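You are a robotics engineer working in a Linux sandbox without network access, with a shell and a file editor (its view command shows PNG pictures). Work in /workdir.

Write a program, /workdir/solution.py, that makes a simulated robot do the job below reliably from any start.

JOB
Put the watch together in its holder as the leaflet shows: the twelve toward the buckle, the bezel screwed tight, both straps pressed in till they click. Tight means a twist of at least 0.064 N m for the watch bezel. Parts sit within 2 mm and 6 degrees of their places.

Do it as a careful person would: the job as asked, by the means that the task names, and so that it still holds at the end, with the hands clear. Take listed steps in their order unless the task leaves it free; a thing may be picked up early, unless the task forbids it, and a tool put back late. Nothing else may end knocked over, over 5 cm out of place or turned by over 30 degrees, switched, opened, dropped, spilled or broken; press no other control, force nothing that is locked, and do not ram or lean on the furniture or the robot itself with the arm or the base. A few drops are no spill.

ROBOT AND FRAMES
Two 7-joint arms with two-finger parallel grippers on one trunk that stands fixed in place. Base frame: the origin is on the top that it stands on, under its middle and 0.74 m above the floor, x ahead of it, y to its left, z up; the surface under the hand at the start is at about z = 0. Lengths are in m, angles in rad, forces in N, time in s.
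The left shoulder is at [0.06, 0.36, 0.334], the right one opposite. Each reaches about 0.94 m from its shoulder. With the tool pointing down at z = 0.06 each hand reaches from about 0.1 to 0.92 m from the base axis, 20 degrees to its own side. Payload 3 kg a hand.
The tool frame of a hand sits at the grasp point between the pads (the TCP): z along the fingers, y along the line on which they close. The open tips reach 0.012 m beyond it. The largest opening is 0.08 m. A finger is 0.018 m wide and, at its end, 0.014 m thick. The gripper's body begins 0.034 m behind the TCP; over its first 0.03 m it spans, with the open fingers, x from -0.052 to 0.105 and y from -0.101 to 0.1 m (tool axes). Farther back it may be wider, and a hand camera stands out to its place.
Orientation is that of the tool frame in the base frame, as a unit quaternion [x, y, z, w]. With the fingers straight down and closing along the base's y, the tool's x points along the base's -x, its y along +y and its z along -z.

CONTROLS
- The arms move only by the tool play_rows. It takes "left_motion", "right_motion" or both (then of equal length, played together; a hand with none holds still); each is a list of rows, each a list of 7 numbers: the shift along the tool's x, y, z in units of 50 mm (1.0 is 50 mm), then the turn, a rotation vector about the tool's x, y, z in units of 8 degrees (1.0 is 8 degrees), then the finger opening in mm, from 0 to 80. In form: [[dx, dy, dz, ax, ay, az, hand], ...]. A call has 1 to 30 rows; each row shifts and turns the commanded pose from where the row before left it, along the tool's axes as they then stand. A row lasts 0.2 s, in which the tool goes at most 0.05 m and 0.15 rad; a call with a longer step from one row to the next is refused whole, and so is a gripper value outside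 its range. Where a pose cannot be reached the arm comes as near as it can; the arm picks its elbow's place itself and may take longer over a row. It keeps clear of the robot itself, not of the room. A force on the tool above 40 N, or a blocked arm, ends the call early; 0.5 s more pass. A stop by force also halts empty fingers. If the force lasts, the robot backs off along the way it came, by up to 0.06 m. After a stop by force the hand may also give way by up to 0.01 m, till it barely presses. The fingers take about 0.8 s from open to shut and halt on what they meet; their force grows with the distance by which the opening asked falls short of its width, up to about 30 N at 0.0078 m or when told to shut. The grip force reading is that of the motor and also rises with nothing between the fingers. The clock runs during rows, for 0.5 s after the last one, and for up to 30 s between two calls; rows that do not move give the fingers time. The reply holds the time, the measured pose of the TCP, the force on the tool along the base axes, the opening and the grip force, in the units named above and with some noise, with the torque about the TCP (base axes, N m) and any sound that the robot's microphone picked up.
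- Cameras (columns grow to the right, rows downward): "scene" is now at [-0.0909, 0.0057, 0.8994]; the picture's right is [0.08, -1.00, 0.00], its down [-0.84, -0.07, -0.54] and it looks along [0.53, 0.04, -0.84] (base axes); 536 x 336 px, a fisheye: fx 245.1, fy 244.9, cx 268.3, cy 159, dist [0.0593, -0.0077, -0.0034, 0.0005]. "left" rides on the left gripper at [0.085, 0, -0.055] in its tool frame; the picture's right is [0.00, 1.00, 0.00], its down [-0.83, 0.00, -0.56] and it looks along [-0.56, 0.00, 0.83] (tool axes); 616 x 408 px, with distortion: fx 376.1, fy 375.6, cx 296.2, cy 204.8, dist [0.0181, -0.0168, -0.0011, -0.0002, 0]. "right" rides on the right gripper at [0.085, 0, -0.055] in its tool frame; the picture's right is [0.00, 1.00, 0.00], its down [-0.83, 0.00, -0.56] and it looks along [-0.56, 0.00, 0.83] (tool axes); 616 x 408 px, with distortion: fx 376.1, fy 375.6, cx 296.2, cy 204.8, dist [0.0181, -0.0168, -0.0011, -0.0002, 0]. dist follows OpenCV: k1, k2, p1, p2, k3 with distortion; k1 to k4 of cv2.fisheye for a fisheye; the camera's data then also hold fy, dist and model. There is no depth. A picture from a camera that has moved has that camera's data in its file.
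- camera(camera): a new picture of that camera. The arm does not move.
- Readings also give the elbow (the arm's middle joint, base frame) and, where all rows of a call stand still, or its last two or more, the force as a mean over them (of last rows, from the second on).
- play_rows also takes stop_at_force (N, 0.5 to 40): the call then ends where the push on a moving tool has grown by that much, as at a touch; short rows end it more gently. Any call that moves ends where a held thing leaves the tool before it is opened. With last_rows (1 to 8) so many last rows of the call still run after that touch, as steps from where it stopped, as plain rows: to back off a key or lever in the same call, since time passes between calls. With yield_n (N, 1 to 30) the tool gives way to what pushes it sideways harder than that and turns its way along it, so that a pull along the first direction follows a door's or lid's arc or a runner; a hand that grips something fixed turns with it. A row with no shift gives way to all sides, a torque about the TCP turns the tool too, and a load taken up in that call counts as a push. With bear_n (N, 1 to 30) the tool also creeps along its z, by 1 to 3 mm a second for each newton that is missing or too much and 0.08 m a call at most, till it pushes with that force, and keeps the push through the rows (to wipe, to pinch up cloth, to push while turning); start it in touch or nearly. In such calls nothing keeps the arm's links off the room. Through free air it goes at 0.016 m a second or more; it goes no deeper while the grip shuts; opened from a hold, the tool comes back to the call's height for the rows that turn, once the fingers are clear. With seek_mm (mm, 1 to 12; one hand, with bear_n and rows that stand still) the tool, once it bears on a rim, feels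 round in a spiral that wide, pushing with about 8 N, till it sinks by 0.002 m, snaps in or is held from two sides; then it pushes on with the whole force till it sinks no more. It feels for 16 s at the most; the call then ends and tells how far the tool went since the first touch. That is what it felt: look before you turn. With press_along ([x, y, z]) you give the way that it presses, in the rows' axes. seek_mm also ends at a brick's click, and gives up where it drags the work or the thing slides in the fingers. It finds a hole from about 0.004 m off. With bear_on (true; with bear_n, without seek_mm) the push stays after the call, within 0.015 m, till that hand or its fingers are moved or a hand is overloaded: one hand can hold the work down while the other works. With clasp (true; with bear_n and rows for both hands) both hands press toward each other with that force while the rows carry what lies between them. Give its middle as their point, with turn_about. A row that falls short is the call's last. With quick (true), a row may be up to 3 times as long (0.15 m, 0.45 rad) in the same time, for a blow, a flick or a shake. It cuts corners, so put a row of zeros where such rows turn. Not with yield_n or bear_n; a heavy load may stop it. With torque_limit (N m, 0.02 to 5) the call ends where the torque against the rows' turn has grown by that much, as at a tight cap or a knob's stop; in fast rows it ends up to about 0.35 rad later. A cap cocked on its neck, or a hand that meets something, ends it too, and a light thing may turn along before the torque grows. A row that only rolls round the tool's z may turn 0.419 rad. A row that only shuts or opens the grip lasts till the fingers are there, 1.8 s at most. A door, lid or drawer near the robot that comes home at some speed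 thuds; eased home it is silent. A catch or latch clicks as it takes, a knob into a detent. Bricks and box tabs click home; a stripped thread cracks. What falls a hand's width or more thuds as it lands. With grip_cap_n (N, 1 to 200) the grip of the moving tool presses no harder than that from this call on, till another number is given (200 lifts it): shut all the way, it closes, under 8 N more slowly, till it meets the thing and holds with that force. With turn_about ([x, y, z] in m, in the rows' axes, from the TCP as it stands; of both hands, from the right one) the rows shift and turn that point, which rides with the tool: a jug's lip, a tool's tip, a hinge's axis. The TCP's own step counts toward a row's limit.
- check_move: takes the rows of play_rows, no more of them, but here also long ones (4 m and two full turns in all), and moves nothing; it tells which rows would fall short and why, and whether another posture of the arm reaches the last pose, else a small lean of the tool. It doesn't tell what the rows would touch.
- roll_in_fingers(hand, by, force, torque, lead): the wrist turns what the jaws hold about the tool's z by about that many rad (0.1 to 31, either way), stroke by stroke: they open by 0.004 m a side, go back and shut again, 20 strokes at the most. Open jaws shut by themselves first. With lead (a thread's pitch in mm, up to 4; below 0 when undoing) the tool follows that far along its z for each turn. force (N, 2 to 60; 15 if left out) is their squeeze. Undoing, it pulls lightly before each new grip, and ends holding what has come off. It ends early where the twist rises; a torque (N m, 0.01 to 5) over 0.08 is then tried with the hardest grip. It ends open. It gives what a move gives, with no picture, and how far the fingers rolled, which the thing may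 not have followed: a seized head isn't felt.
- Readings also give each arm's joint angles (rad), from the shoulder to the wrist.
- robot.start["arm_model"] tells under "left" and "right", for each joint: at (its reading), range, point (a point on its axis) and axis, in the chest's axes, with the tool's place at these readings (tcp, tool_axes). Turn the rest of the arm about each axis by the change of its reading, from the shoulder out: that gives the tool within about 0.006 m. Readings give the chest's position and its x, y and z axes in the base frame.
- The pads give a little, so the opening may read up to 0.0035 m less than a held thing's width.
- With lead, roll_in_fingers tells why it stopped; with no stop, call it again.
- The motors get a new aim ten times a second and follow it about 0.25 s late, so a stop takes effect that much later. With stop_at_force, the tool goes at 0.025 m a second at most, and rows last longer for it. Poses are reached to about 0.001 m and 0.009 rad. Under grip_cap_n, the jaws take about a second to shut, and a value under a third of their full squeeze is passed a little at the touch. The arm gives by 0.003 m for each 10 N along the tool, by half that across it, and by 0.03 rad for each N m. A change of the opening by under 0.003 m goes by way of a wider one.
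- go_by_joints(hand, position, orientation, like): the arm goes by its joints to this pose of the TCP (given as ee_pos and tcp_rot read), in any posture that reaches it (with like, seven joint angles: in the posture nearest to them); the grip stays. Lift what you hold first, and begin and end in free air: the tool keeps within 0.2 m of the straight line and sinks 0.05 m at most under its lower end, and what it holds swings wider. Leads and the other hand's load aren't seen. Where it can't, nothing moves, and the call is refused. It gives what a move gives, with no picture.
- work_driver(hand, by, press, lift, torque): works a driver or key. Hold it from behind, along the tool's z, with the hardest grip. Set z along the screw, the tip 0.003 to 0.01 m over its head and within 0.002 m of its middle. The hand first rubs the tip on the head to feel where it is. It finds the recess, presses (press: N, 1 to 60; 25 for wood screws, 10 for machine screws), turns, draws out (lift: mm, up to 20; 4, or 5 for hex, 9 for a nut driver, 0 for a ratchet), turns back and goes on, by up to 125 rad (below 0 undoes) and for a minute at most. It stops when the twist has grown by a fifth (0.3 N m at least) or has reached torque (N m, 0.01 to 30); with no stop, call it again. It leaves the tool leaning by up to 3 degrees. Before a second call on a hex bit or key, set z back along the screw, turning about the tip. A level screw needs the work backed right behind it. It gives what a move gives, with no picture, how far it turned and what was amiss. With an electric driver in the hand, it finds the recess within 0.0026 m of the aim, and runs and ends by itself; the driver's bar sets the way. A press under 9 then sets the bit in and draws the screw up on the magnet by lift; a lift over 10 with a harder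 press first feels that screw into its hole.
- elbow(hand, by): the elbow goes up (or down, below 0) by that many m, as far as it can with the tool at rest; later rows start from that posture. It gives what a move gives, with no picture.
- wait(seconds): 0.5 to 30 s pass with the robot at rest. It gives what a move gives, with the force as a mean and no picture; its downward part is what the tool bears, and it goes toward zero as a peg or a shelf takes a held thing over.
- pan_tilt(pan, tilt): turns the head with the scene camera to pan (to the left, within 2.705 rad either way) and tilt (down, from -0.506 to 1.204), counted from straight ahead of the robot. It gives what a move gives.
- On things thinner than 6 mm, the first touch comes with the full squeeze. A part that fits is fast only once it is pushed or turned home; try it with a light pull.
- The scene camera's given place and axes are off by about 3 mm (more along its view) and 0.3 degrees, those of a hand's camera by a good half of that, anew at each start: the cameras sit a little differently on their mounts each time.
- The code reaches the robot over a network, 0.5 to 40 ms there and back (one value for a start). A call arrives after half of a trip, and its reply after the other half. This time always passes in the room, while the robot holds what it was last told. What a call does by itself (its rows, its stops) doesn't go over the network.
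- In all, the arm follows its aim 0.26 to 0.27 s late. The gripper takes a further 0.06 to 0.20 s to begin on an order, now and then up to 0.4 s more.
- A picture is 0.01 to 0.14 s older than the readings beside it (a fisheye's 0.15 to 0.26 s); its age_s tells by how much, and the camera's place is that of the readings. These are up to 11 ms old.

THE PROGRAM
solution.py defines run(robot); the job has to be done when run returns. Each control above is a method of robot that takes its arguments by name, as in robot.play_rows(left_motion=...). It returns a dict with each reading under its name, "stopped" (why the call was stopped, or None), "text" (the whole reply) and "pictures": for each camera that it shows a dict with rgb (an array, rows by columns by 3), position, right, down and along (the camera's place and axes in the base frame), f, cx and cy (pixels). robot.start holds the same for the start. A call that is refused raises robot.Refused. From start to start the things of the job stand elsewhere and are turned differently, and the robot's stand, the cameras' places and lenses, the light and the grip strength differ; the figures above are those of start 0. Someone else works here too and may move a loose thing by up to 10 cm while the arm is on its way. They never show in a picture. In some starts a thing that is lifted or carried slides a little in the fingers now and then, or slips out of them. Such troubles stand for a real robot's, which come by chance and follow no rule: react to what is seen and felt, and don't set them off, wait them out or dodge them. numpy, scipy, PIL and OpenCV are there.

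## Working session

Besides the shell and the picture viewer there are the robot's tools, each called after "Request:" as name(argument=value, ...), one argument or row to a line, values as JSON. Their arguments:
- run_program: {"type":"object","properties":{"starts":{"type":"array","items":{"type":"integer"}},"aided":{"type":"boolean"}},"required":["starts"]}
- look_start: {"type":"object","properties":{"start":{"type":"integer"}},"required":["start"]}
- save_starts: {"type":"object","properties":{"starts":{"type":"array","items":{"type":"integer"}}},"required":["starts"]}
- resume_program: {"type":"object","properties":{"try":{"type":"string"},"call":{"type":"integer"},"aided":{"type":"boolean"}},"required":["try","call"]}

Start 0 reads:
t: 0.0
left_ee_pos: [0.5067, 0.2658, 0.3564]
left_tcp_rot: [0.0, 1.0, 0.0, 0.0]
left_force: [0.4, -0.1, 1.0]
left_ft_torque: [-0.02, 0.01, -0.02]
left_opening: 0.0801
left_finger_force: 0.0
left_joint angles: [0.082, -0.295, 0.117, 2.325, 0.038, 1.11, 0.178]
left_elbow: [0.0456, 0.3496, 0.6585]
right_ee_pos: [0.5834, -0.2128, 0.3321]
right_tcp_rot: [0.0, 1.0, 0.0, 0.0]
right_force: [-0.8, -0.1, 0.1]
right_ft_torque: [-0.02, 0.01, 0.0]
right_opening: 0.0801
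right_finger_force: 0.0
right_joint angles: [0.194, -0.01, 0.08, 2.08, 0.002, 1.07, 0.274]
right_elbow: [0.1355, -0.3392, 0.6513]
chest position: [0.0, 0.0001, 0.334]
chest axes: [[1.0, 0.0, 0.0], [0.0, 1.0, 0.0], [0.0, 0.0, 1.0]]
head pan, tilt: [0.082, 1.005]
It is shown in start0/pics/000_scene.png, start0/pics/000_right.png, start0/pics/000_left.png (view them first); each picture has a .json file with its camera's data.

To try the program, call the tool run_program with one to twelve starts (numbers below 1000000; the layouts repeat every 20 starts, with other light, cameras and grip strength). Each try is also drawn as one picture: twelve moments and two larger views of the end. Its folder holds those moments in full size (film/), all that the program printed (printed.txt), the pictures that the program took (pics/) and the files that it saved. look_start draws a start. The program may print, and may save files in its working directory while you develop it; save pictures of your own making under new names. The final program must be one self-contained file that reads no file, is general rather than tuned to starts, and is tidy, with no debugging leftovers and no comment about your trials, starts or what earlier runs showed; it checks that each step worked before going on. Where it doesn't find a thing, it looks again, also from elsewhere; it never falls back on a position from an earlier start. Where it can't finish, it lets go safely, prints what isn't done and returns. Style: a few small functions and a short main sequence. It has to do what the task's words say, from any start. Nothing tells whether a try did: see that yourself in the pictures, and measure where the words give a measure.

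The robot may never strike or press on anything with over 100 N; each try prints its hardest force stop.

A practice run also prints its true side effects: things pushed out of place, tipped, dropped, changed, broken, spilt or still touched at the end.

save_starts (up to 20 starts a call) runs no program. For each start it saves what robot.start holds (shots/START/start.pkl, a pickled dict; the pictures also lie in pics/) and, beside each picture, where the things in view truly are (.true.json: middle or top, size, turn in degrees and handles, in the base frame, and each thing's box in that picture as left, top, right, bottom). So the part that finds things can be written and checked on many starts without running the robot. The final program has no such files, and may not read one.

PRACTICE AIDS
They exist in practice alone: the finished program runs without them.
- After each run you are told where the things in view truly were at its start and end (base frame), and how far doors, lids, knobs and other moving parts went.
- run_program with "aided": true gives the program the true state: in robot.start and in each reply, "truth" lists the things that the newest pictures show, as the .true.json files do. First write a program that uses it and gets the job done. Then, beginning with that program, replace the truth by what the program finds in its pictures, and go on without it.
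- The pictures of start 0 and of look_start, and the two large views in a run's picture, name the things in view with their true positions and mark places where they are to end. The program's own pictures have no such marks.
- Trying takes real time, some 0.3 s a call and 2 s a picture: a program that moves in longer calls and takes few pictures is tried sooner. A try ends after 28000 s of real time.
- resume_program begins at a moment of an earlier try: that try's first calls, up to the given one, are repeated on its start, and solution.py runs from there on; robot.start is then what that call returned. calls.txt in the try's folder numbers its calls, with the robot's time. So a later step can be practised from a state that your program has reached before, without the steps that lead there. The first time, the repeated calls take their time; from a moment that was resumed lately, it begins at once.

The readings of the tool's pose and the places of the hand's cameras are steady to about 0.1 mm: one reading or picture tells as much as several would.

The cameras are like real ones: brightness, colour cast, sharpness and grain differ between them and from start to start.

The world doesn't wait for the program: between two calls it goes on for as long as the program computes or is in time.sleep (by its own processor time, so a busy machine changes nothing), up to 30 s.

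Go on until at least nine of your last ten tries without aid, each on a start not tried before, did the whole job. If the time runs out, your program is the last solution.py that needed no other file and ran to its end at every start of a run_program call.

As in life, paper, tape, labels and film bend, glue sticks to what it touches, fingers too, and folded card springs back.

```bash
cd /workdir; ls -laR . | head -50; cat start0/pics/*.json; nproc; free -g; python3 -c "import cv2, scipy, numpy; print(cv2.__version__, scipy.__version__, numpy.__version__)"
```

```text
.:
total 16
drwxr-xr-x  4 agent agent 4096 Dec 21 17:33 .
drwxr-xr-x 22 root  root  4096 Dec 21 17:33 ..
drwxr-xr-x  2 agent agent 4096 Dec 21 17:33 pics
drwxr-xr-x  3 agent agent 4096 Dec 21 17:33 start0

./pics:
total 8
drwxr-xr-x 2 agent agent 4096 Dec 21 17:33 .
drwxr-xr-x 4 agent agent 4096 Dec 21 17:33 ..

./start0:
total 12
drwxr-xr-x 3 agent agent 4096 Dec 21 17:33 .
drwxr-xr-x 4 agent agent 4096 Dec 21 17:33 ..
drwxr-xr-x 2 agent agent 4096 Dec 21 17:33 pics

./start0/pics:
total 760
drwxr-xr-x 2 agent agent   4096 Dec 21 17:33 .
drwxr-xr-x 3 agent agent   4096 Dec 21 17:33 ..
-rw-r--r-- 1 agent agent    275 Jan  1  1970 000_left.json
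-rw-r--r-- 1 agent agent 261122 Jan  1  1970 000_left.png
-rw-r--r-- 1 agent agent    272 Jan  1  1970 000_right.json
-rw-r--r-- 1 agent agent 266841 Jan  1  1970 000_right.png
-rw-r--r-- 1 agent agent    274 Jan  1  1970 000_scene.json
-rw-r--r-- 1 agent agent 224686 Jan  1  1970 000_scene.png
{"position": [0.4212, 0.2654, 0.4129], "right": [0.0002, 1.0, 0.0022], "down": [0.8273, -0.0014, 0.5619], "along": [0.5619, 0.0017, -0.8273], "f": 376.1, "cx": 296.2, "cy": 204.8, "fy": 375.6, "dist": [0.0181, -0.0168, -0.0011, -0.0002, 0], "model": "radial", "age_s": 0.093}{"position": [0.4981, -0.2132, 0.387], "right": [0.0, 1.0, 0.0023], "down": [0.8272, -0.0014, 0.5619], "along": [0.5619, 0.0019, -0.8272], "f": 376.1, "cx": 296.2, "cy": 204.8, "fy": 375.6, "dist": [0.0181, -0.0168, -0.0011, -0.0002, 0], "model": "radial", "age_s": 0.093}{"position": [-0.0909, 0.0057, 0.8994], "right": [0.082, -0.9966, 0.0], "down": [-0.8412, -0.0692, -0.5362], "along": [0.5344, 0.044, -0.8441], "f": 245.1, "cx": 268.3, "cy": 159.0, "fy": 244.9, "dist": [0.0593, -0.0077, -0.0034, 0.0005], "model": "fisheye", "age_s": 0.216}2
               total        used        free      shared  buff/cache   available
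Mem:               3           0           3           0           0           3
Swap:              0           0           0
4.12.0 1.16.1 2.3.5
```

View /workdir/start0/pics/000_scene.png

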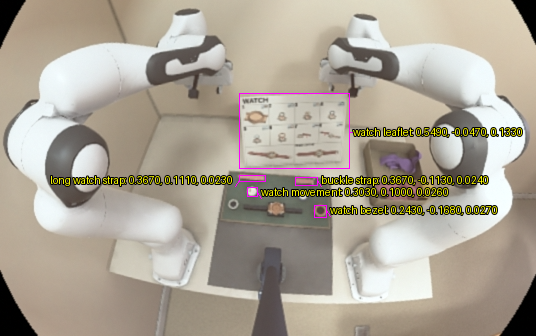

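View /workdir/start0/pics/000_right.png

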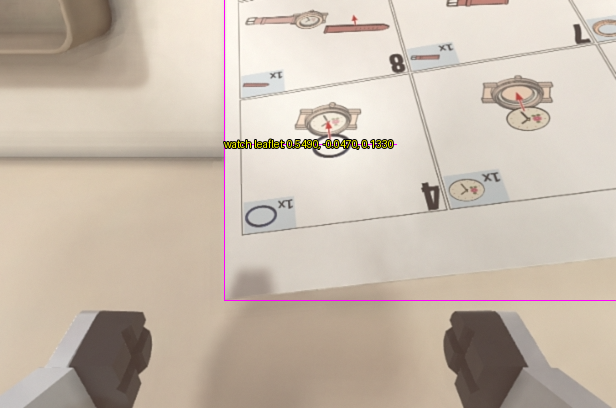

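View /workdir/start0/pics/000_left.png

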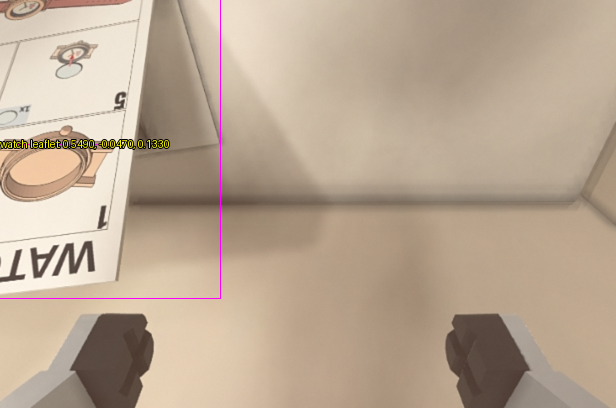

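Request:
save_starts(
  starts=[0,1,2,3,4,5,6,7,8,9,10,11,12,13,14,15,16,17,18,19],
)

```text
shots/0: start.pkl, pics/000_scene.true.json, pics/000_right.true.json, pics/000_left.true.json
shots/1: start.pkl, pics/000_scene.true.json, pics/000_right.true.json, pics/000_left.true.json
shots/2: start.pkl, pics/000_scene.true.json, pics/000_right.true.json, pics/000_left.true.json
shots/3: start.pkl, pics/000_scene.true.json, pics/000_right.true.json, pics/000_left.true.json
shots/4: start.pkl, pics/000_scene.true.json, pics/000_right.true.json, pics/000_left.true.json
shots/5: start.pkl, pics/000_scene.true.json, pics/000_right.true.json, pics/000_left.true.json
shots/6: start.pkl, pics/000_scene.true.json, pics/000_right.true.json, pics/000_left.true.json
shots/7: start.pkl, pics/000_scene.true.json, pics/000_right.true.json, pics/000_left.true.json
shots/8: start.pkl, pics/000_scene.true.json, pics/000_right.true.json, pics/000_left.true.json
shots/9: start.pkl, pics/000_scene.true.json, pics/000_right.true.json, pics/000_left.true.json
shots/10: start.pkl, pics/000_scene.true.json, pics/000_right.true.json, pics/000_left.true.json
shots/11: start.pkl, pics/000_scene.true.json, pics/000_right.true.json, pics/000_left.true.json
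shots/12: start.pkl, pics/000_scene.true.json, pics/000_right.true.json, pics/000_left.true.json
shots/13: start.pkl, pics/000_scene.true.json, pics/000_right.true.json, pics/000_left.true.json
shots/14: start.pkl, pics/000_scene.true.json, pics/000_right.true.json, pics/000_left.true.json
shots/15: start.pkl, pics/000_scene.true.json, pics/000_right.true.json, pics/000_left.true.json
shots/16: start.pkl, pics/000_scene.true.json, pics/000_right.true.json, pics/000_left.true.json
shots/17: start.pkl, pics/000_scene.true.json, pics/000_right.true.json, pics/000_left.true.json
shots/18: start.pkl, pics/000_scene.true.json, pics/000_right.true.json, pics/000_left.true.json
shots/19: start.pkl, pics/000_scene.true.json, pics/000_right.true.json, pics/000_left.true.json
```

Request:
look_start(
  start=1,
)

```text
t: 0.0
left_ee_pos: [0.6084, 0.314, 0.2897]
left_tcp_rot: [0.0, 1.0, 0.0, 0.0]
left_force: [0.4, 0.0, 0.3]
left_ft_torque: [-0.03, 0.0, -0.02]
left_opening: 0.0798
left_finger_force: 0.0
left_joint angles: [0.037, 0.052, 0.047, 2.119, -0.003, 0.97, 0.086]
left_elbow: [0.1583, 0.351, 0.6448]
right_ee_pos: [0.5368, -0.2071, 0.2988]
right_tcp_rot: [0.0, 1.0, 0.0, 0.0]
right_force: [0.1, 0.3, 0.3]
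right_ft_torque: [0.03, 0.02, 0.02]
right_opening: 0.0799
right_finger_force: 0.0
right_joint angles: [0.213, -0.101, 0.096, 2.278, 0.012, 0.965, 0.302]
right_elbow: [0.1062, -0.3431, 0.6577]
chest position: [-0.0001, 0.0001, 0.3342]
chest axes: [[1.0, -0.0002, 0.0], [0.0002, 1.0, 0.0], [0.0, 0.0, 1.0]]
head pan, tilt: [-0.215, 1.119]
pictures: runs/002_start1/pics/000_scene.png, runs/002_start1/pics/000_right.png, runs/002_start1/pics/000_left.png
```

```bash
cd /workdir; cat shots/0/pics/000_scene.true.json; echo; python3 -c "
import pickle
s=pickle.load(open('shots/0/start.pkl','rb'))
for k,v in s.items():
    if k=='pictures':
        for c,p in v.items(): print(c,{a:(b if a!='rgb' else b.shape) for a,b in p.items()})
    else: print(k,repr(v))
"; ls shots/0/pics
```

```text
{"time_s": 0.0, "things": [{"name": "watch movement", "centre": [0.303, 0.1, 0.026], "size": [0.036, 0.036, 0.005], "yaw": -115.0, "tilt": 0, "foot_top_z": [0.023, 0.028], "box": [247, 187, 257, 196]}, {"name": "watch bezel", "centre": [0.243, -0.168, 0.027], "size": [0.048, 0.048, 0.008], "yaw": -90.0, "tilt": 0, "foot_top_z": [0.023, 0.03], "box": [314, 205, 326, 217]}, {"name": "buckle strap", "centre": [0.367, -0.113, 0.024], "size": [0.09, 0.025, 0.006], "yaw": -90.0, "tilt": 0, "foot_top_z": [0.021, 0.027], "box": [295, 177, 317, 185]}, {"name": "long watch strap", "centre": [0.367, 0.111, 0.023], "size": [0.107, 0.022, 0.005], "yaw": -90.0, "tilt": 0, "foot_top_z": [0.021, 0.026], "box": [239, 175, 265, 181]}, {"name": "watch leaflet", "centre": [0.549, -0.047, 0.133], "size": [0.42, 0.193, 0.265], "yaw": -81.0, "tilt": 0, "foot_top_z": [0.0, 0.265], "box": [239, 93, 349, 168]}]}
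stopped None
text 't: 0.0\nleft_ee_pos: [0.5067, 0.2658, 0.3564]\nleft_tcp_rot: [0.0, 1.0, 0.0, 0.0]\nleft_force: [0.4, -0.1, 1.0]\nleft_ft_torque: [-0.02, 0.01, -0.02]\nleft_opening: 0.0801\nleft_finger_force: 0.0\nleft_joint angles: [0.082, -0.295, 0.117, 2.325, 0.038, 1.11, 0.178]\nleft_elbow: [0.0456, 0.3496, 0.6585]\nright_ee_pos: [0.5834, -0.2128, 0.3321]\nright_tcp_rot: [0.0, 1.0, 0.0, 0.0]\nright_force: [-0.8, -0.1, 0.1]\nright_ft_torque: [-0.02, 0.01, 0.0]\nright_opening: 0.0801\nright_finger_force: 0.0\nright_joint angles: [0.194, -0.01, 0.08, 2.08, 0.002, 1.07, 0.274]\nright_elbow: [0.1355, -0.3392, 0.6513]\nchest position: [0.0, 0.0001, 0.334]\nchest axes: [[1.0, 0.0, 0.0], [0.0, 1.0, 0.0], [0.0, 0.0, 1.0]]\nhead pan, tilt: [0.082, 1.005]'
t 0.0
left_ee_pos [0.5067, 0.2658, 0.3564]
left_tcp_rot [0.0, 1.0, 0.0, 0.0]
left_force [0.4, -0.1, 1.0]
left_ft_torque [-0.02, 0.01, -0.02]
left_opening 0.0801
left_finger_force 0.0
left_joint angles [0.082, -0.295, 0.117, 2.325, 0.038, 1.11, 0.178]
left_elbow [0.0456, 0.3496, 0.6585]
right_ee_pos [0.5834, -0.2128, 0.3321]
right_tcp_rot [0.0, 1.0, 0.0, 0.0]
right_force [-0.8, -0.1, 0.1]
right_ft_torque [-0.02, 0.01, 0.0]
right_opening 0.0801
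right_finger_force 0.0
right_joint angles [0.194, -0.01, 0.08, 2.08, 0.002, 1.07, 0.274]
right_elbow [0.1355, -0.3392, 0.6513]
chest position [0.0, 0.0001, 0.334]
chest axes [[1.0, 0.0, 0.0], [0.0, 1.0, 0.0], [0.0, 0.0, 1.0]]
head pan, tilt [0.082, 1.005]
scene {'position': array([-0.0909,  0.0057,  0.8994]), 'right': array([ 0.082 , -0.9966,  0.    ]), 'down': array([-0.8412, -0.0692, -0.5362]), 'along': array([ 0.5344,  0.044 , -0.8441]), 'f': 245.1, 'cx': 268.3, 'cy': 159.0, 'fy': 244.9, 'dist': array([ 0.0593, -0.0077, -0.0034,  0.0005]), 'model': 'fisheye', 'age_s': 0.216, 'rgb': (336, 536, 3)}
right {'position': array([ 0.4981, -0.2132,  0.387 ]), 'right': array([0.    , 1.    , 0.0023]), 'down': array([ 0.8272, -0.0014,  0.5619]), 'along': array([ 0.5619,  0.0019, -0.8272]), 'f': 376.1, 'cx': 296.2, 'cy': 204.8, 'fy': 375.6, 'dist': array([ 0.0181, -0.0168, -0.0011, -0.0002,  0.    ]), 'model': 'radial', 'age_s': 0.093, 'rgb': (408, 616, 3)}
left {'position': array([0.4212, 0.2654, 0.4129]), 'right': array([2.0e-04, 1.0e+00, 2.2e-03]), 'down': array([ 0.8273, -0.0014,  0.5619]), 'along': array([ 0.5619,  0.0017, -0.8273]), 'f': 376.1, 'cx': 296.2, 'cy': 204.8, 'fy': 375.6, 'dist': array([ 0.0181, -0.0168, -0.0011, -0.0002,  0.    ]), 'model': 'radial', 'age_s': 0.093, 'rgb': (408, 616, 3)}
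arm_model {'left': {'at': [0.08273, -0.29444, 0.11641, 2.32391, 0.0377, 1.11055, 0.1775], 'range': [[-2.86234, 2.86234], [-1.72788, 1.72788], [-2.86234, 2.86234], [0.10472, 3.03687], [-2.86234, 2.86234], [-0.57596, 3.12414], [-3.64774, 2.07694]], 'point': [[0.06, 0.36, 0.0], [0.06, 0.36, 0.0], [-0.0314, 0.3676, 0.3024], [0.0459, 0.3515, 0.3262], [0.4201, 0.2813, 0.2295], [0.4201, 0.2813, 0.2295], [0.5067, 0.2658, 0.1225]], 'axis': [[0.0, 0.0, -1.0], [0.0826, 0.9966, 0.0], [0.2893, -0.024, -0.9569], [0.1928, 0.9807, 0.0337], [-0.8819, 0.1581, 0.4442], [0.1765, 0.9843, 0.0], [0.0001, 0.0, 1.0]], 'slides': [False, False, False, False, False, False, False], 'tcp': [0.5067, 0.2658, 0.0225], 'tool_axes': [[-1.0, 0.0, 0.0001], [0.0, 1.0, 0.0], [-0.0001, 0.0, -1.0]]}, 'right': {'at': [0.19408, -0.01012, 0.08011, 2.08131, 0.00087, 1.07041, 0.27349], 'range': [[-2.86234, 2.86234], [-1.72788, 1.72788], [-2.86234, 2.86234], [0.10472, 3.03687], [-2.86234, 2.86234], [-0.57596, 3.12414], [-3.64774, 2.07694]], 'point': [[0.06, -0.36, 0.0], [0.06, -0.36, 0.0], [0.0569, -0.3606, 0.316], [0.1363, -0.3383, 0.3169], [0.4987, -0.2364, 0.205], [0.4987, -0.2364, 0.205], [0.5835, -0.2127, 0.098]], 'axis': [[0.0, 0.0, 1.0], [-0.1929, 0.9812, 0.0], [-0.0099, -0.002, 1.0], [-0.2707, 0.9627, -0.0008], [0.8447, 0.2372, -0.4797], [-0.2703, 0.9628, 0.0], [0.0, 0.0, -1.0]], 'slides': [False, False, False, False, False, False, False], 'tcp': [0.5835, -0.2127, -0.002], 'tool_axes': [[-1.0, -0.0002, 0.0], [-0.0002, 1.0, 0.0], [0.0, 0.0, -1.0]]}}
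000_left.json
000_left.png
000_left.true.json
000_right.json
000_right.png
000_right.true.json
000_scene.json
000_scene.png
000_scene.true.json
```

```bash
cd /workdir; python3 -c "
import pickle, numpy as np, cv2
ims=[]
for i in range(20):
    s=pickle.load(open(f'shots/{i}/start.pkl','rb'))
    im=s['pictures']['scene']['rgb']
    print(i,im.shape, s['pictures']['left']['rgb'].shape, s['pictures']['scene']['position'], s['pictures']['left']['f'])
    ims.append(cv2.resize(im,(536,336)))
for k in range(2):
    g=np.vstack([np.hstack(ims[k*10+r*3:k*10+r*3+3]) for r in range(3)])
    cv2.imwrite(f'pics/all{k}.png',g[:,:,::-1])
"
```

```text
0 (336, 536, 3) (408, 616, 3) [-0.0909  0.0057  0.8994] 376.1
1 (336, 536, 3) (408, 616, 3) [-0.0996 -0.0132  0.892 ] 376.1
2 (336, 536, 3) (408, 616, 3) [-0.0903  0.0312  0.9083] 376.1
3 (336, 536, 3) (408, 616, 3) [-0.1019 -0.0136  0.8901] 376.1
4 (336, 536, 3) (408, 616, 3) [-0.1168  0.0355  0.8872] 376.1
5 (336, 536, 3) (408, 616, 3) [-0.0987  0.0315  0.8989] 376.1
6 (336, 536, 3) (408, 616, 3) [-0.1139  0.0336  0.888 ] 376.1
7 (336, 536, 3) (408, 616, 3) [-0.1166  0.0352  0.8871] 376.1
8 (336, 536, 3) (408, 616, 3) [-0.1     0.0468  0.9078] 376.1
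9 (336, 536, 3) (408, 616, 3) [-0.1138  0.0314  0.8872] 376.1
10 (336, 536, 3) (408, 616, 3) [-0.1052  0.038   0.8966] 376.1
11 (336, 536, 3) (408, 616, 3) [-0.0936  0.0457  0.9147] 376.1
12 (336, 536, 3) (408, 616, 3) [-0.1043  0.0039  0.8872] 376.1
13 (336, 536, 3) (408, 616, 3) [-0.1062 -0.0153  0.8872] 376.1
14 (336, 536, 3) (408, 616, 3) [-0.1009 -0.0072  0.89  ] 376.1
15 (336, 536, 3) (408, 616, 3) [-0.087  -0.0086  0.9044] 376.1
16 (336, 536, 3) (408, 616, 3) [-0.092  -0.003   0.8979] 376.1
17 (336, 536, 3) (408, 616, 3) [-0.0843  0.0029  0.9074] 376.1
18 (336, 536, 3) (408, 616, 3) [-0.1036 -0.0342  0.8959] 376.1
19 (336, 536, 3) (408, 616, 3) [-0.1106  0.0262  0.8871] 376.1
```

View /workdir/pics/all0.png

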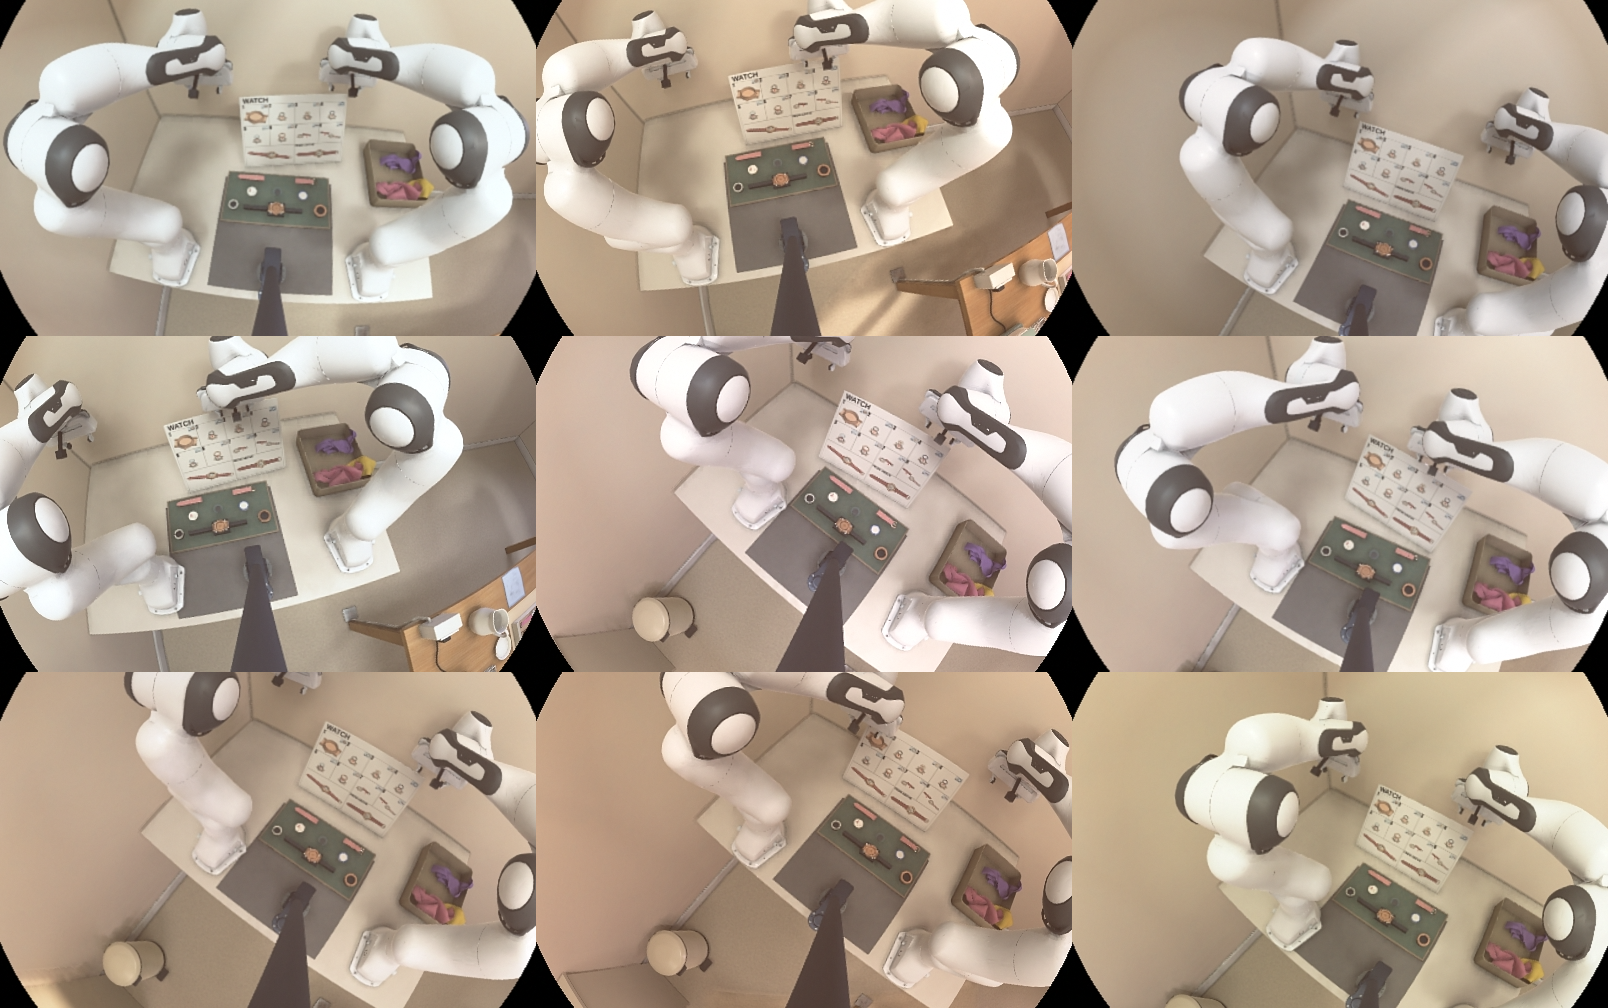

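View /workdir/pics/all1.png

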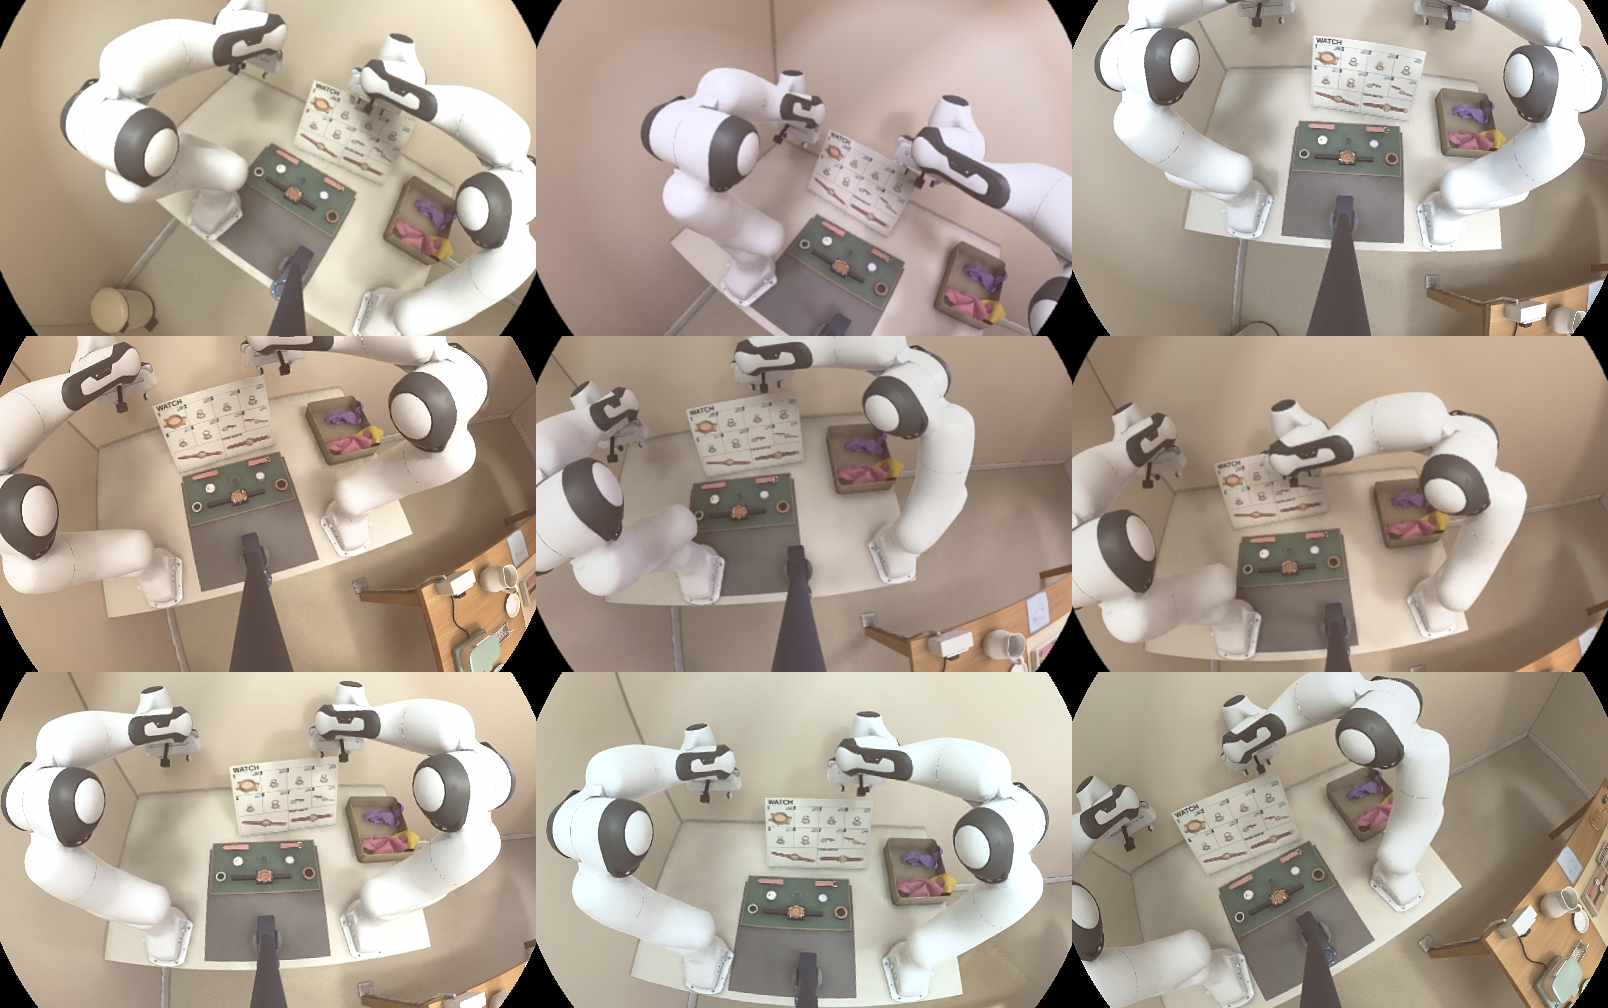

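```bash
cd /workdir; python3 -c "
import json
for i in range(20):
    d=json.load(open(f'shots/{i}/pics/000_scene.true.json'))
    print(i, ' | '.join(f\"{t['name'].replace('watch ','')} {t['centre']} {t['yaw']:.0f}\" for t in d['things']))
"; python3 -c "
import json
S=set()
for i in range(20):
    d=json.load(open(f'/workdir/shots/{i}/pics/000_scene.true.json'))
    for t in d['things']: S.add((t['name'],tuple(t['size']),tuple(t['foot_top_z'])))
for s in sorted(S): print(s)
"
```

```text
0 movement [0.303, 0.1, 0.026] -115 | bezel [0.243, -0.168, 0.027] -90 | buckle strap [0.367, -0.113, 0.024] -90 | long strap [0.367, 0.111, 0.023] -90 | leaflet [0.549, -0.047, 0.133] -81Traceback (most recent call last):
  File "<string>", line 5, in <module>
    print(i, ' | '.join(f"{t['name'].replace('watch ','')} {t['centre']} {t['yaw']:.0f}" for t in d['things']))
             ~~~~~~~~~~^^^^^^^^^^^^^^^^^^^^^^^^^^^^^^^^^^^^^^^^^^^^^^^^^^^^^^^^^^^^^^^^^^^^^^^^^^^^^^^^^^^^^^^
  File "<string>", line 5, in <genexpr>
    print(i, ' | '.join(f"{t['name'].replace('watch ','')} {t['centre']} {t['yaw']:.0f}" for t in d['things']))
                                                                          ~^^^^^^^
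KeyError: 'yaw'
Traceback (most recent call last):
  File "<string>", line 6, in <module>
    for t in d['things']: S.add((t['name'],tuple(t['size']),tuple(t['foot_top_z'])))
                                                 ~^^^^^^^^
KeyError: 'size'
```

```bash
cd /workdir; python3 -c "
import json
for i in range(20):
    d=json.load(open(f'shots/{i}/pics/000_scene.true.json'))
    print(i, ' | '.join(f\"{t['name'].replace('watch ','')} {t.get('centre')} {t.get('yaw')}\" for t in d['things']))
S=set()
for i in range(20):
    d=json.load(open(f'/workdir/shots/{i}/pics/000_scene.true.json'))
    for t in d['things']: 
        S.add((t['name'],str(t.get('size')),str(t.get('foot_top_z'))))
        if 'size' not in t and i<5: print(t)
for s in sorted(S): print(s)
"
```

```text
0 movement [0.303, 0.1, 0.026] -115.0 | bezel [0.243, -0.168, 0.027] -90.0 | buckle strap [0.367, -0.113, 0.024] -90.0 | long strap [0.367, 0.111, 0.023] -90.0 | leaflet [0.549, -0.047, 0.133] -81.0
1 movement [0.303, 0.1, 0.026] -115.0 | bezel [0.243, -0.168, 0.027] -90.0 | buckle strap [0.367, -0.113, 0.024] -90.0 | long strap [0.367, 0.111, 0.023] -90.0 | leaflet [0.527, -0.091, 0.133] -89.0 | cloth basket [0.423, -0.5, 0.04] -90.0 | pink polishing cloth [0.341, -0.484, 0.04] None | purple display cloth [0.487, -0.548, 0.034] None | board [0.288, 0.0, 0.018] -90.0
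2 movement [0.303, 0.1, 0.026] -115.0 | bezel [0.243, -0.168, 0.027] -90.0 | buckle strap [0.367, -0.113, 0.024] -90.0 | long strap [0.367, 0.111, 0.023] -90.0 | leaflet [0.539, 0.043, 0.133] -91.0 | purple display cloth [0.487, -0.548, 0.034] None | cloth basket [0.423, -0.5, 0.04] -90.0 | pink polishing cloth [0.341, -0.484, 0.04] None
3 movement [0.253, 0.2, 0.026] -115.0 | bezel [0.193, -0.068, 0.027] -90.0 | buckle strap [0.317, -0.013, 0.024] -90.0 | long strap [0.317, 0.211, 0.023] -90.0 | leaflet [0.473, 0.01, 0.133] -87.0 | board [0.238, 0.1, 0.018] -90.0 | open case [0.186, 0.1, 0.035] -90.0
4 movement [0.203, 0.15, 0.026] -115.0 | bezel [0.143, -0.118, 0.027] -90.0 | buckle strap [0.267, -0.063, 0.024] -90.0 | long strap [0.267, 0.161, 0.023] -90.0 | leaflet [0.436, 0.111, 0.133] -83.0 | board [0.188, 0.05, 0.018] -90.0
5 movement [0.203, 0.15, 0.026] -115.0 | bezel [0.143, -0.118, 0.027] -90.0 | buckle strap [0.267, -0.063, 0.024] -90.0 | long strap [0.267, 0.161, 0.023] -90.0 | leaflet [0.451, 0.04, 0.133] -99.0 | board [0.188, 0.05, 0.018] -90.0 | open case [0.136, 0.05, 0.035] -90.0
6 movement [0.253, 0.15, 0.026] -115.0 | bezel [0.193, -0.118, 0.027] -90.0 | buckle strap [0.317, -0.063, 0.024] -90.0 | long strap [0.317, 0.161, 0.023] -90.0 | leaflet [0.524, 0.062, 0.133] -89.0
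7 movement [0.303, 0.1, 0.026] -115.0 | bezel [0.243, -0.168, 0.027] -90.0 | buckle strap [0.367, -0.113, 0.024] -90.0 | long strap [0.367, 0.111, 0.023] -90.0 | leaflet [0.553, 0.072, 0.133] -87.0 | purple display cloth [0.487, -0.548, 0.034] None | cloth basket [0.423, -0.5, 0.04] -90.0 | board [0.288, 0.0, 0.018] -90.0 | open case [0.236, 0.0, 0.035] -90.0
8 movement [0.303, 0.2, 0.026] -115.0 | bezel [0.243, -0.068, 0.027] -90.0 | buckle strap [0.367, -0.013, 0.024] -90.0 | long strap [0.367, 0.211, 0.023] -90.0 | leaflet [0.552, 0.184, 0.133] -89.0
9 movement [0.303, 0.15, 0.026] -115.0 | bezel [0.243, -0.118, 0.027] -90.0 | buckle strap [0.367, -0.063, 0.024] -90.0 | long strap [0.367, 0.161, 0.023] -90.0 | leaflet [0.583, 0.055, 0.133] -90.0
10 movement [0.303, 0.25, 0.026] -115.0 | bezel [0.243, -0.018, 0.027] -90.0 | buckle strap [0.367, 0.037, 0.024] -90.0 | long strap [0.367, 0.261, 0.023] -90.0 | leaflet [0.558, 0.08, 0.133] -83.0 | board [0.288, 0.15, 0.018] -90.0 | open case [0.236, 0.15, 0.035] -90.0
11 movement [0.303, 0.2, 0.026] -115.0 | bezel [0.243, -0.068, 0.027] -90.0 | buckle strap [0.367, -0.013, 0.024] -90.0 | long strap [0.367, 0.211, 0.023] -90.0 | leaflet [0.569, 0.206, 0.133] -94.0 | board [0.288, 0.1, 0.018] -90.0 | open case [0.236, 0.1, 0.035] -90.0
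12 movement [0.303, 0.1, 0.026] -115.0 | bezel [0.243, -0.168, 0.027] -90.0 | buckle strap [0.367, -0.113, 0.024] -90.0 | long strap [0.367, 0.111, 0.023] -90.0 | leaflet [0.545, -0.051, 0.133] -97.0 | purple display cloth [0.487, -0.548, 0.034] None | cloth basket [0.423, -0.5, 0.04] -90.0
13 movement [0.303, 0.1, 0.026] -115.0 | bezel [0.243, -0.168, 0.027] -90.0 | buckle strap [0.367, -0.113, 0.024] -90.0 | long strap [0.367, 0.111, 0.023] -90.0 | leaflet [0.523, 0.013, 0.133] -88.0 | cloth basket [0.423, -0.5, 0.04] -90.0 | pink polishing cloth [0.341, -0.484, 0.04] None
14 movement [0.303, 0.3, 0.026] -115.0 | bezel [0.243, 0.032, 0.027] -90.0 | buckle strap [0.367, 0.087, 0.024] -90.0 | long strap [0.367, 0.311, 0.023] -90.0 | leaflet [0.53, 0.145, 0.133] -86.0
15 movement [0.303, 0.25, 0.026] -115.0 | bezel [0.243, -0.018, 0.027] -90.0 | buckle strap [0.367, 0.037, 0.024] -90.0 | long strap [0.367, 0.261, 0.023] -90.0 | leaflet [0.556, 0.201, 0.133] -84.0 | board [0.288, 0.15, 0.018] -90.0 | open case [0.236, 0.15, 0.035] -90.0
16 movement [0.303, 0.1, 0.026] -115.0 | bezel [0.243, -0.168, 0.027] -90.0 | buckle strap [0.367, -0.113, 0.024] -90.0 | long strap [0.367, 0.111, 0.023] -90.0 | leaflet [0.543, -0.1, 0.133] -83.0 | cloth basket [0.423, -0.5, 0.04] -90.0 | purple display cloth [0.487, -0.548, 0.034] None | pink polishing cloth [0.341, -0.484, 0.04] None
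17 movement [0.303, 0.15, 0.026] -115.0 | bezel [0.243, -0.118, 0.027] -90.0 | buckle strap [0.367, -0.063, 0.024] -90.0 | long strap [0.367, 0.161, 0.023] -90.0 | leaflet [0.544, -0.025, 0.133] -89.0
18 movement spacer ring [0.193, 0.215, 0.025] -90.0 | movement [0.253, 0.15, 0.026] -115.0 | bezel [0.193, -0.118, 0.027] -90.0 | buckle strap [0.317, -0.063, 0.024] -90.0 | long strap [0.317, 0.161, 0.023] -90.0 | leaflet [0.494, 0.066, 0.133] -97.0
19 movement [0.253, 0.1, 0.026] -115.0 | bezel [0.193, -0.168, 0.027] -90.0 | buckle strap [0.317, -0.113, 0.024] -90.0 | long strap [0.317, 0.111, 0.023] -90.0 | leaflet [0.501, -0.047, 0.133] -98.0
{'name': 'pink polishing cloth', 'centre': [0.341, -0.484, 0.04], 'corners': [[0.388, -0.407, 0.016], [0.338, -0.394, 0.033], [0.288, -0.563, 0.08], [0.377, -0.586, 0.063]], 'top_z': 0.098, 'box': [335, 119, 381, 144]}
{'name': 'purple display cloth', 'centre': [0.487, -0.548, 0.034], 'corners': [[0.516, -0.458, 0.006], [0.481, -0.453, 0.013], [0.421, -0.579, 0.054], [0.506, -0.624, 0.082]], 'top_z': 0.115, 'box': [332, 88, 374, 115]}
{'name': 'purple display cloth', 'centre': [0.487, -0.548, 0.034], 'corners': [[0.516, -0.458, 0.006], [0.482, -0.453, 0.013], [0.422, -0.579, 0.054], [0.506, -0.624, 0.082]], 'top_z': 0.115, 'box': [423, 220, 470, 256]}
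{'name': 'pink polishing cloth', 'centre': [0.341, -0.484, 0.04], 'corners': [[0.388, -0.407, 0.016], [0.338, -0.394, 0.033], [0.288, -0.563, 0.08], [0.377, -0.586, 0.063]], 'top_z': 0.098, 'box': [411, 242, 465, 287]}
('buckle strap', '[0.09, 0.025, 0.006]', '[0.021, 0.027]')
('cloth basket', '[0.24, 0.29, 0.08]', '[0.0, 0.08]')
('long watch strap', '[0.107, 0.022, 0.005]', '[0.021, 0.026]')
('movement spacer ring', '[0.036, 0.036, 0.004]', '[0.023, 0.028]')
('open watch case', '[0.061, 0.05, 0.012]', '[0.029, 0.041]')
('pink polishing cloth', 'None', 'None')
('purple display cloth', 'None', 'None')
('watch bezel', '[0.048, 0.048, 0.008]', '[0.023, 0.03]')
('watch board', '[0.42, 0.22, 0.035]', '[0.0, 0.035]')
('watch leaflet', '[0.42, 0.193, 0.265]', '[0.0, 0.265]')
('watch movement', '[0.036, 0.036, 0.005]', '[0.023, 0.028]')
```

View /workdir/runs/002_start1/pics/000_scene.png

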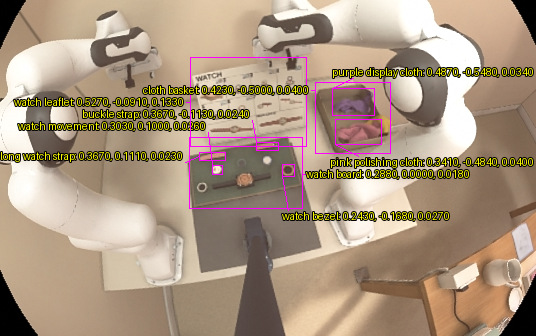

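```bash
cd /workdir; mkdir -p dev; cat > dev/lib0.py <<'EOF'
import numpy as np, pickle, json
from scipy.spatial.transform import Rotation as Rot

def down(yaw=0.0, pitch=0.0):
    return Rot.from_euler('z', yaw, degrees=True) * Rot.from_quat([0,1,0,0]) * Rot.from_euler('y', pitch, degrees=True)

class Arm:
    def __init__(s, robot, side):
        s.r, s.side = robot, side
        s.last = robot.start
        s.grip = 80
    def pos(s): return np.array(s.last[s.side+'_ee_pos'])
    def rot(s): return Rot.from_quat(s.last[s.side+'_tcp_rot'])
    def rows(s, p, R, step=0.04, astep=0.13, grip=None):
        p0, R0 = s.pos(), s.rot()
        rv = (R0.inv()*R).as_rotvec()
        n = max(1, int(np.ceil(max(np.linalg.norm(p-p0)/step, np.linalg.norm(rv)/astep))))
        out = []
        for i in range(n):
            Ri = R0*Rot.from_rotvec(rv*i/n)
            out.append([*(Ri.inv().apply((p-p0)/n)/0.05), *(np.degrees(rv/n)/8), s.grip])
        return [[float(v) for v in r] for r in out]
    def play(s, rows, **kw):
        for i in range(0, len(rows), 30):
            s.last = s.r.play_rows(**{s.side+'_motion': rows[i:i+30]}, **kw)
            if s.last['stopped']: print('STOP', s.last['stopped']); break
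        return s.last
    def go(s, p, R=None, step=0.04, astep=0.13, **kw):
        p = np.array(p, float)
        R = s.rot() if R is None else R
        s.play(s.rows(p, R, step, astep), **kw)
        print(s.side, 'go', np.round(p,4), 'err mm', np.round((s.pos()-p)*1000,1), 'deg', np.round(np.degrees((s.rot()*R.inv()).as_rotvec()),2), 'F', s.last[s.side+'_force'], 'q', s.last[s.side+'_joint angles'])
        return s.last
    def look(s):
        s.last = s.r.camera(camera=s.side)
        return s.last['pictures'][s.side]
EOF
cat dev/lib0.py > solution.py; cat >> solution.py <<'EOF'

def run(robot):
    L = Arm(robot, 'left'); Rr = Arm(robot, 'right')
    print(robot.start.keys())
    print(robot.start['truth'])
    r = L.go([0.28, 0.2658, 0.35], down(0))
    print(r.keys()); print(r['text']); print(r['pictures'].keys())
    Rr.go([0.4, -0.35, 0.35], down(0))
    names = {}
    def lk(a):
        p = a.look()
        for t in a.last.get('truth', []):
            names[t['name']] = t
    # leaflet
    for y in (0.06, -0.05, -0.16):
        L.go([0.33, y, 0.26], down(0, -20)); lk(L)
    for y in (-0.15, 0.03):
        L.go([0.33, y, 0.15], down(0, -20)); lk(L)
    # parts
    L.go([0.28, 0.0, 0.2], down(0, 0)); lk(L)
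    for x, y in ((0.236, 0.0), (0.243,0.165), (0.303,0.1), (0.303, 0.0), (0.303,-0.1), (0.243,-0.168), (0.36,-0.113), (0.36,0.111)):
        L.go([x-0.01, y, 0.07], down(0, 0)); lk(L)
    for n, t in names.items(): print(t)
EOF
```

```text
(no output)
```

Request:
run_program(
  starts=[0],
  aided=true,
)

```text
start 0: the program crashed; ended at 6 s after 4 calls; force stops 0; side effects: none; picture: runs/003_start0/film.png
truly, at the start (base frame, m): watch movement middle [0.303, 0.1, 0.026], turned -115.0 degrees; watch bezel middle [0.243, -0.168, 0.027], turned -90.0 degrees; buckle strap middle [0.367, -0.113, 0.024], turned -90.0 degrees; long watch strap middle [0.367, 0.111, 0.023], turned -90.0 degrees; watch leaflet middle [0.549, -0.047, 0.133], turned -81.0 degrees
truly, at the end (base frame, m): watch bezel middle [0.243, -0.168, 0.027], turned -90.0 degrees; buckle strap middle [0.367, -0.113, 0.024], turned -90.0 degrees; long watch strap middle [0.367, 0.111, 0.023], turned -90.0 degrees; open watch case middle [0.236, 0.0, 0.035], turned -90.0 degrees; watch board middle [0.288, 0.0, 0.018], turned -90.0 degrees; watch leaflet middle [0.549, -0.047, 0.133], turned -81.0 degrees; pink polishing cloth middle [0.341, -0.484, 0.04]; cloth basket middle [0.423, -0.5, 0.04], turned -90.0 degrees; purple display cloth middle [0.487, -0.548, 0.034]; yellow dusting cloth middle [0.353, -0.583, 0.045]
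1.0, 'tilt': 0, 'foot_top_z': [0.0, 0.265]}]
left go [0.28   0.2658 0.35  ] err mm [-1.4 -0.4 -1.1] deg [ 0.   -0.34  0.11] F [-0.5, -0.9, 0.9] q [0.213, -1.11, 0.161, 2.866, 0.145, 1.377, 0.258]
dict_keys(['stopped', 'text', 't', 'left_ee_pos', 'left_tcp_rot', 'left_force', 'left_ft_torque', 'left_opening', 'left_finger_force', 'left_joint angles', 'left_elbow', 'right_ee_pos', 'right_tcp_rot', 'right_force', 'right_ft_torque', 'right_opening', 'right_finger_force', 'right_joint angles', 'right_elbow', "left joints allow a turn about the tool's z of", 'chest position', 'chest axes', 'head pan, tilt', 'truth', 'pictures'])
t: 1.8
left_ee_pos: [0.2786, 0.2654, 0.3489]
left_tcp_rot: [-0.001, 1.0, 0.0, 0.003]
left_force: [-0.5, -0.9, 0.9]
left_ft_torque: [-0.01, 0.0, -0.02]
left_opening: 0.0801
left_finger_force: 0.0
left_joint angles: [0.213, -1.11, 0.161, 2.866, 0.145, 1.377, 0.258]
left_elbow: [-0.1842, 0.3985, 0.547]
right_ee_pos: [0.5834, -0.2127, 0.332]
right_tcp_rot: [0.0, 1.0, 0.0, 0.0]
right_force: [0.6, 0.4, -0.6]
right_ft_torque: [0.02, -0.01, 0.01]
right_opening: 0.0801
right_finger_force: 0.1
right_joint angles: [0.194, -0.01, 0.08, 2.08, 0.0, 1.072, 0.274]
right_elbow: [0.1355, -0.3392, 0.6513]
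left joints allow a turn about the tool's z of: [5.061, -2.443]
chest position: [0.0, 0.0001, 0.334]
chest axes: [[1.0, 0.0001, 0.0], [-0.0001, 1.0, 0.0], [0.0, 0.0, 1.0]]
head pan, tilt: [0.082, 1.005]
dict_keys([])
right go [ 0.4  -0.35  0.35] err mm [-0.5  1.1  0.9] deg [ 0.11 -0.11  0.  ] F [-0.7, 0.2, 0.3] q [0.093, -0.681, -0.054, 2.651, -0.035, 1.169, 0.065]
left go [0.33 0.06 0.26] err mm [-0.7  1.6  1. ] deg [ 0.13  0.55 -0.09] F [-0.6, 1.1, -0.3] q [0.176, -0.585, 0.801, 2.784, 0.248, 0.59, 0.737]
Traceback (most recent call last):
  File "solution.py", line 52, in run
    L.go([0.33, y, 0.26], down(0, -20)); lk(L)
    ~~~~^^^^^^^^^^^^^^^^^^^^^^^^^^^^^^^
  File "solution.py", line 31, in go
    s.play(s.rows(p, R, step, astep), **kw)
           ~~~~~~^^^^^^^^^^^^^^^^^^^
  File "solution.py", line 15, in rows
    p0, R0 = s.pos(), s.rot()
             ~~~~~^^
  File "solution.py", line 12, in pos
    def pos(s): return np.array(s.last[s.side+'_ee_pos'])
                                ~~~~~~^^^^^^^^^^^^^^^^^^
KeyError: 'left_ee_pos'
```

```bash
cd /workdir; python3 - <<'EOF'
for f in ('dev/lib0.py','solution.py'):
    s=open(f).read()
    s=s.replace("""        s.last = s.r.camera(camera=s.side)
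        return s.last['pictures'][s.side]""","""        s.shot = s.r.camera(camera=s.side)
        return s.shot['pictures'][s.side]""").replace("a.last.get('truth'","a.shot.get('truth'")
    s=s.replace("    for n, t in names","    print(L.shot.keys(), L.shot['text'])\n    for n, t in names")
    open(f,'w').write(s)
EOF
cat runs/003_start0/printed.txt | head -5; ls runs/003_start0 runs/003_start0/*
```

```text
dict_keys(['stopped', 'text', 't', 'left_ee_pos', 'left_tcp_rot', 'left_force', 'left_ft_torque', 'left_opening', 'left_finger_force', 'left_joint angles', 'left_elbow', 'right_ee_pos', 'right_tcp_rot', 'right_force', 'right_ft_torque', 'right_opening', 'right_finger_force', 'right_joint angles', 'right_elbow', 'chest position', 'chest axes', 'head pan, tilt', 'truth', 'pictures', 'arm_model'])
[{'name': 'watch movement', 'centre': [0.303, 0.1, 0.026], 'size': [0.036, 0.036, 0.005], 'yaw': -115.0, 'tilt': 0, 'foot_top_z': [0.023, 0.028]}, {'name': 'watch bezel', 'centre': [0.243, -0.168, 0.027], 'size': [0.048, 0.048, 0.008], 'yaw': -90.0, 'tilt': 0, 'foot_top_z': [0.023, 0.03]}, {'name': 'buckle strap', 'centre': [0.367, -0.113, 0.024], 'size': [0.09, 0.025, 0.006], 'yaw': -90.0, 'tilt': 0, 'foot_top_z': [0.021, 0.027]}, {'name': 'long watch strap', 'centre': [0.367, 0.111, 0.023], 'size': [0.107, 0.022, 0.005], 'yaw': -90.0, 'tilt': 0, 'foot_top_z': [0.021, 0.026]}, {'name': 'watch leaflet', 'centre': [0.549, -0.047, 0.133], 'size': [0.42, 0.193, 0.265], 'yaw': -81.0, 'tilt': 0, 'foot_top_z': [0.0, 0.265]}]
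left go [0.28   0.2658 0.35  ] err mm [-1.4 -0.4 -1.1] deg [ 0.   -0.34  0.11] F [-0.5, -0.9, 0.9] q [0.213, -1.11, 0.161, 2.866, 0.145, 1.377, 0.258]
dict_keys(['stopped', 'text', 't', 'left_ee_pos', 'left_tcp_rot', 'left_force', 'left_ft_torque', 'left_opening', 'left_finger_force', 'left_joint angles', 'left_elbow', 'right_ee_pos', 'right_tcp_rot', 'right_force', 'right_ft_torque', 'right_opening', 'right_finger_force', 'right_joint angles', 'right_elbow', "left joints allow a turn about the tool's z of", 'chest position', 'chest axes', 'head pan, tilt', 'truth', 'pictures'])
t: 1.8
runs/003_start0/calls.txt
runs/003_start0/film.png
runs/003_start0/printed.txt
runs/003_start0/solution.py

runs/003_start0:
calls.txt
film
film.png
pics
printed.txt
solution.py

runs/003_start0/film:
00_0s.png
01_0s.png
02_0s.png
03_6s.png
04_6s.png
05_6s.png
06_6s.png
07_6s.png
08_6s.png
09_6s.png
10_6s.png
11_6s.png

runs/003_start0/pics:
000_left.json
000_left.png
000_right.json
000_right.png
000_scene.json
000_scene.png
005_left.json
005_left.png
```

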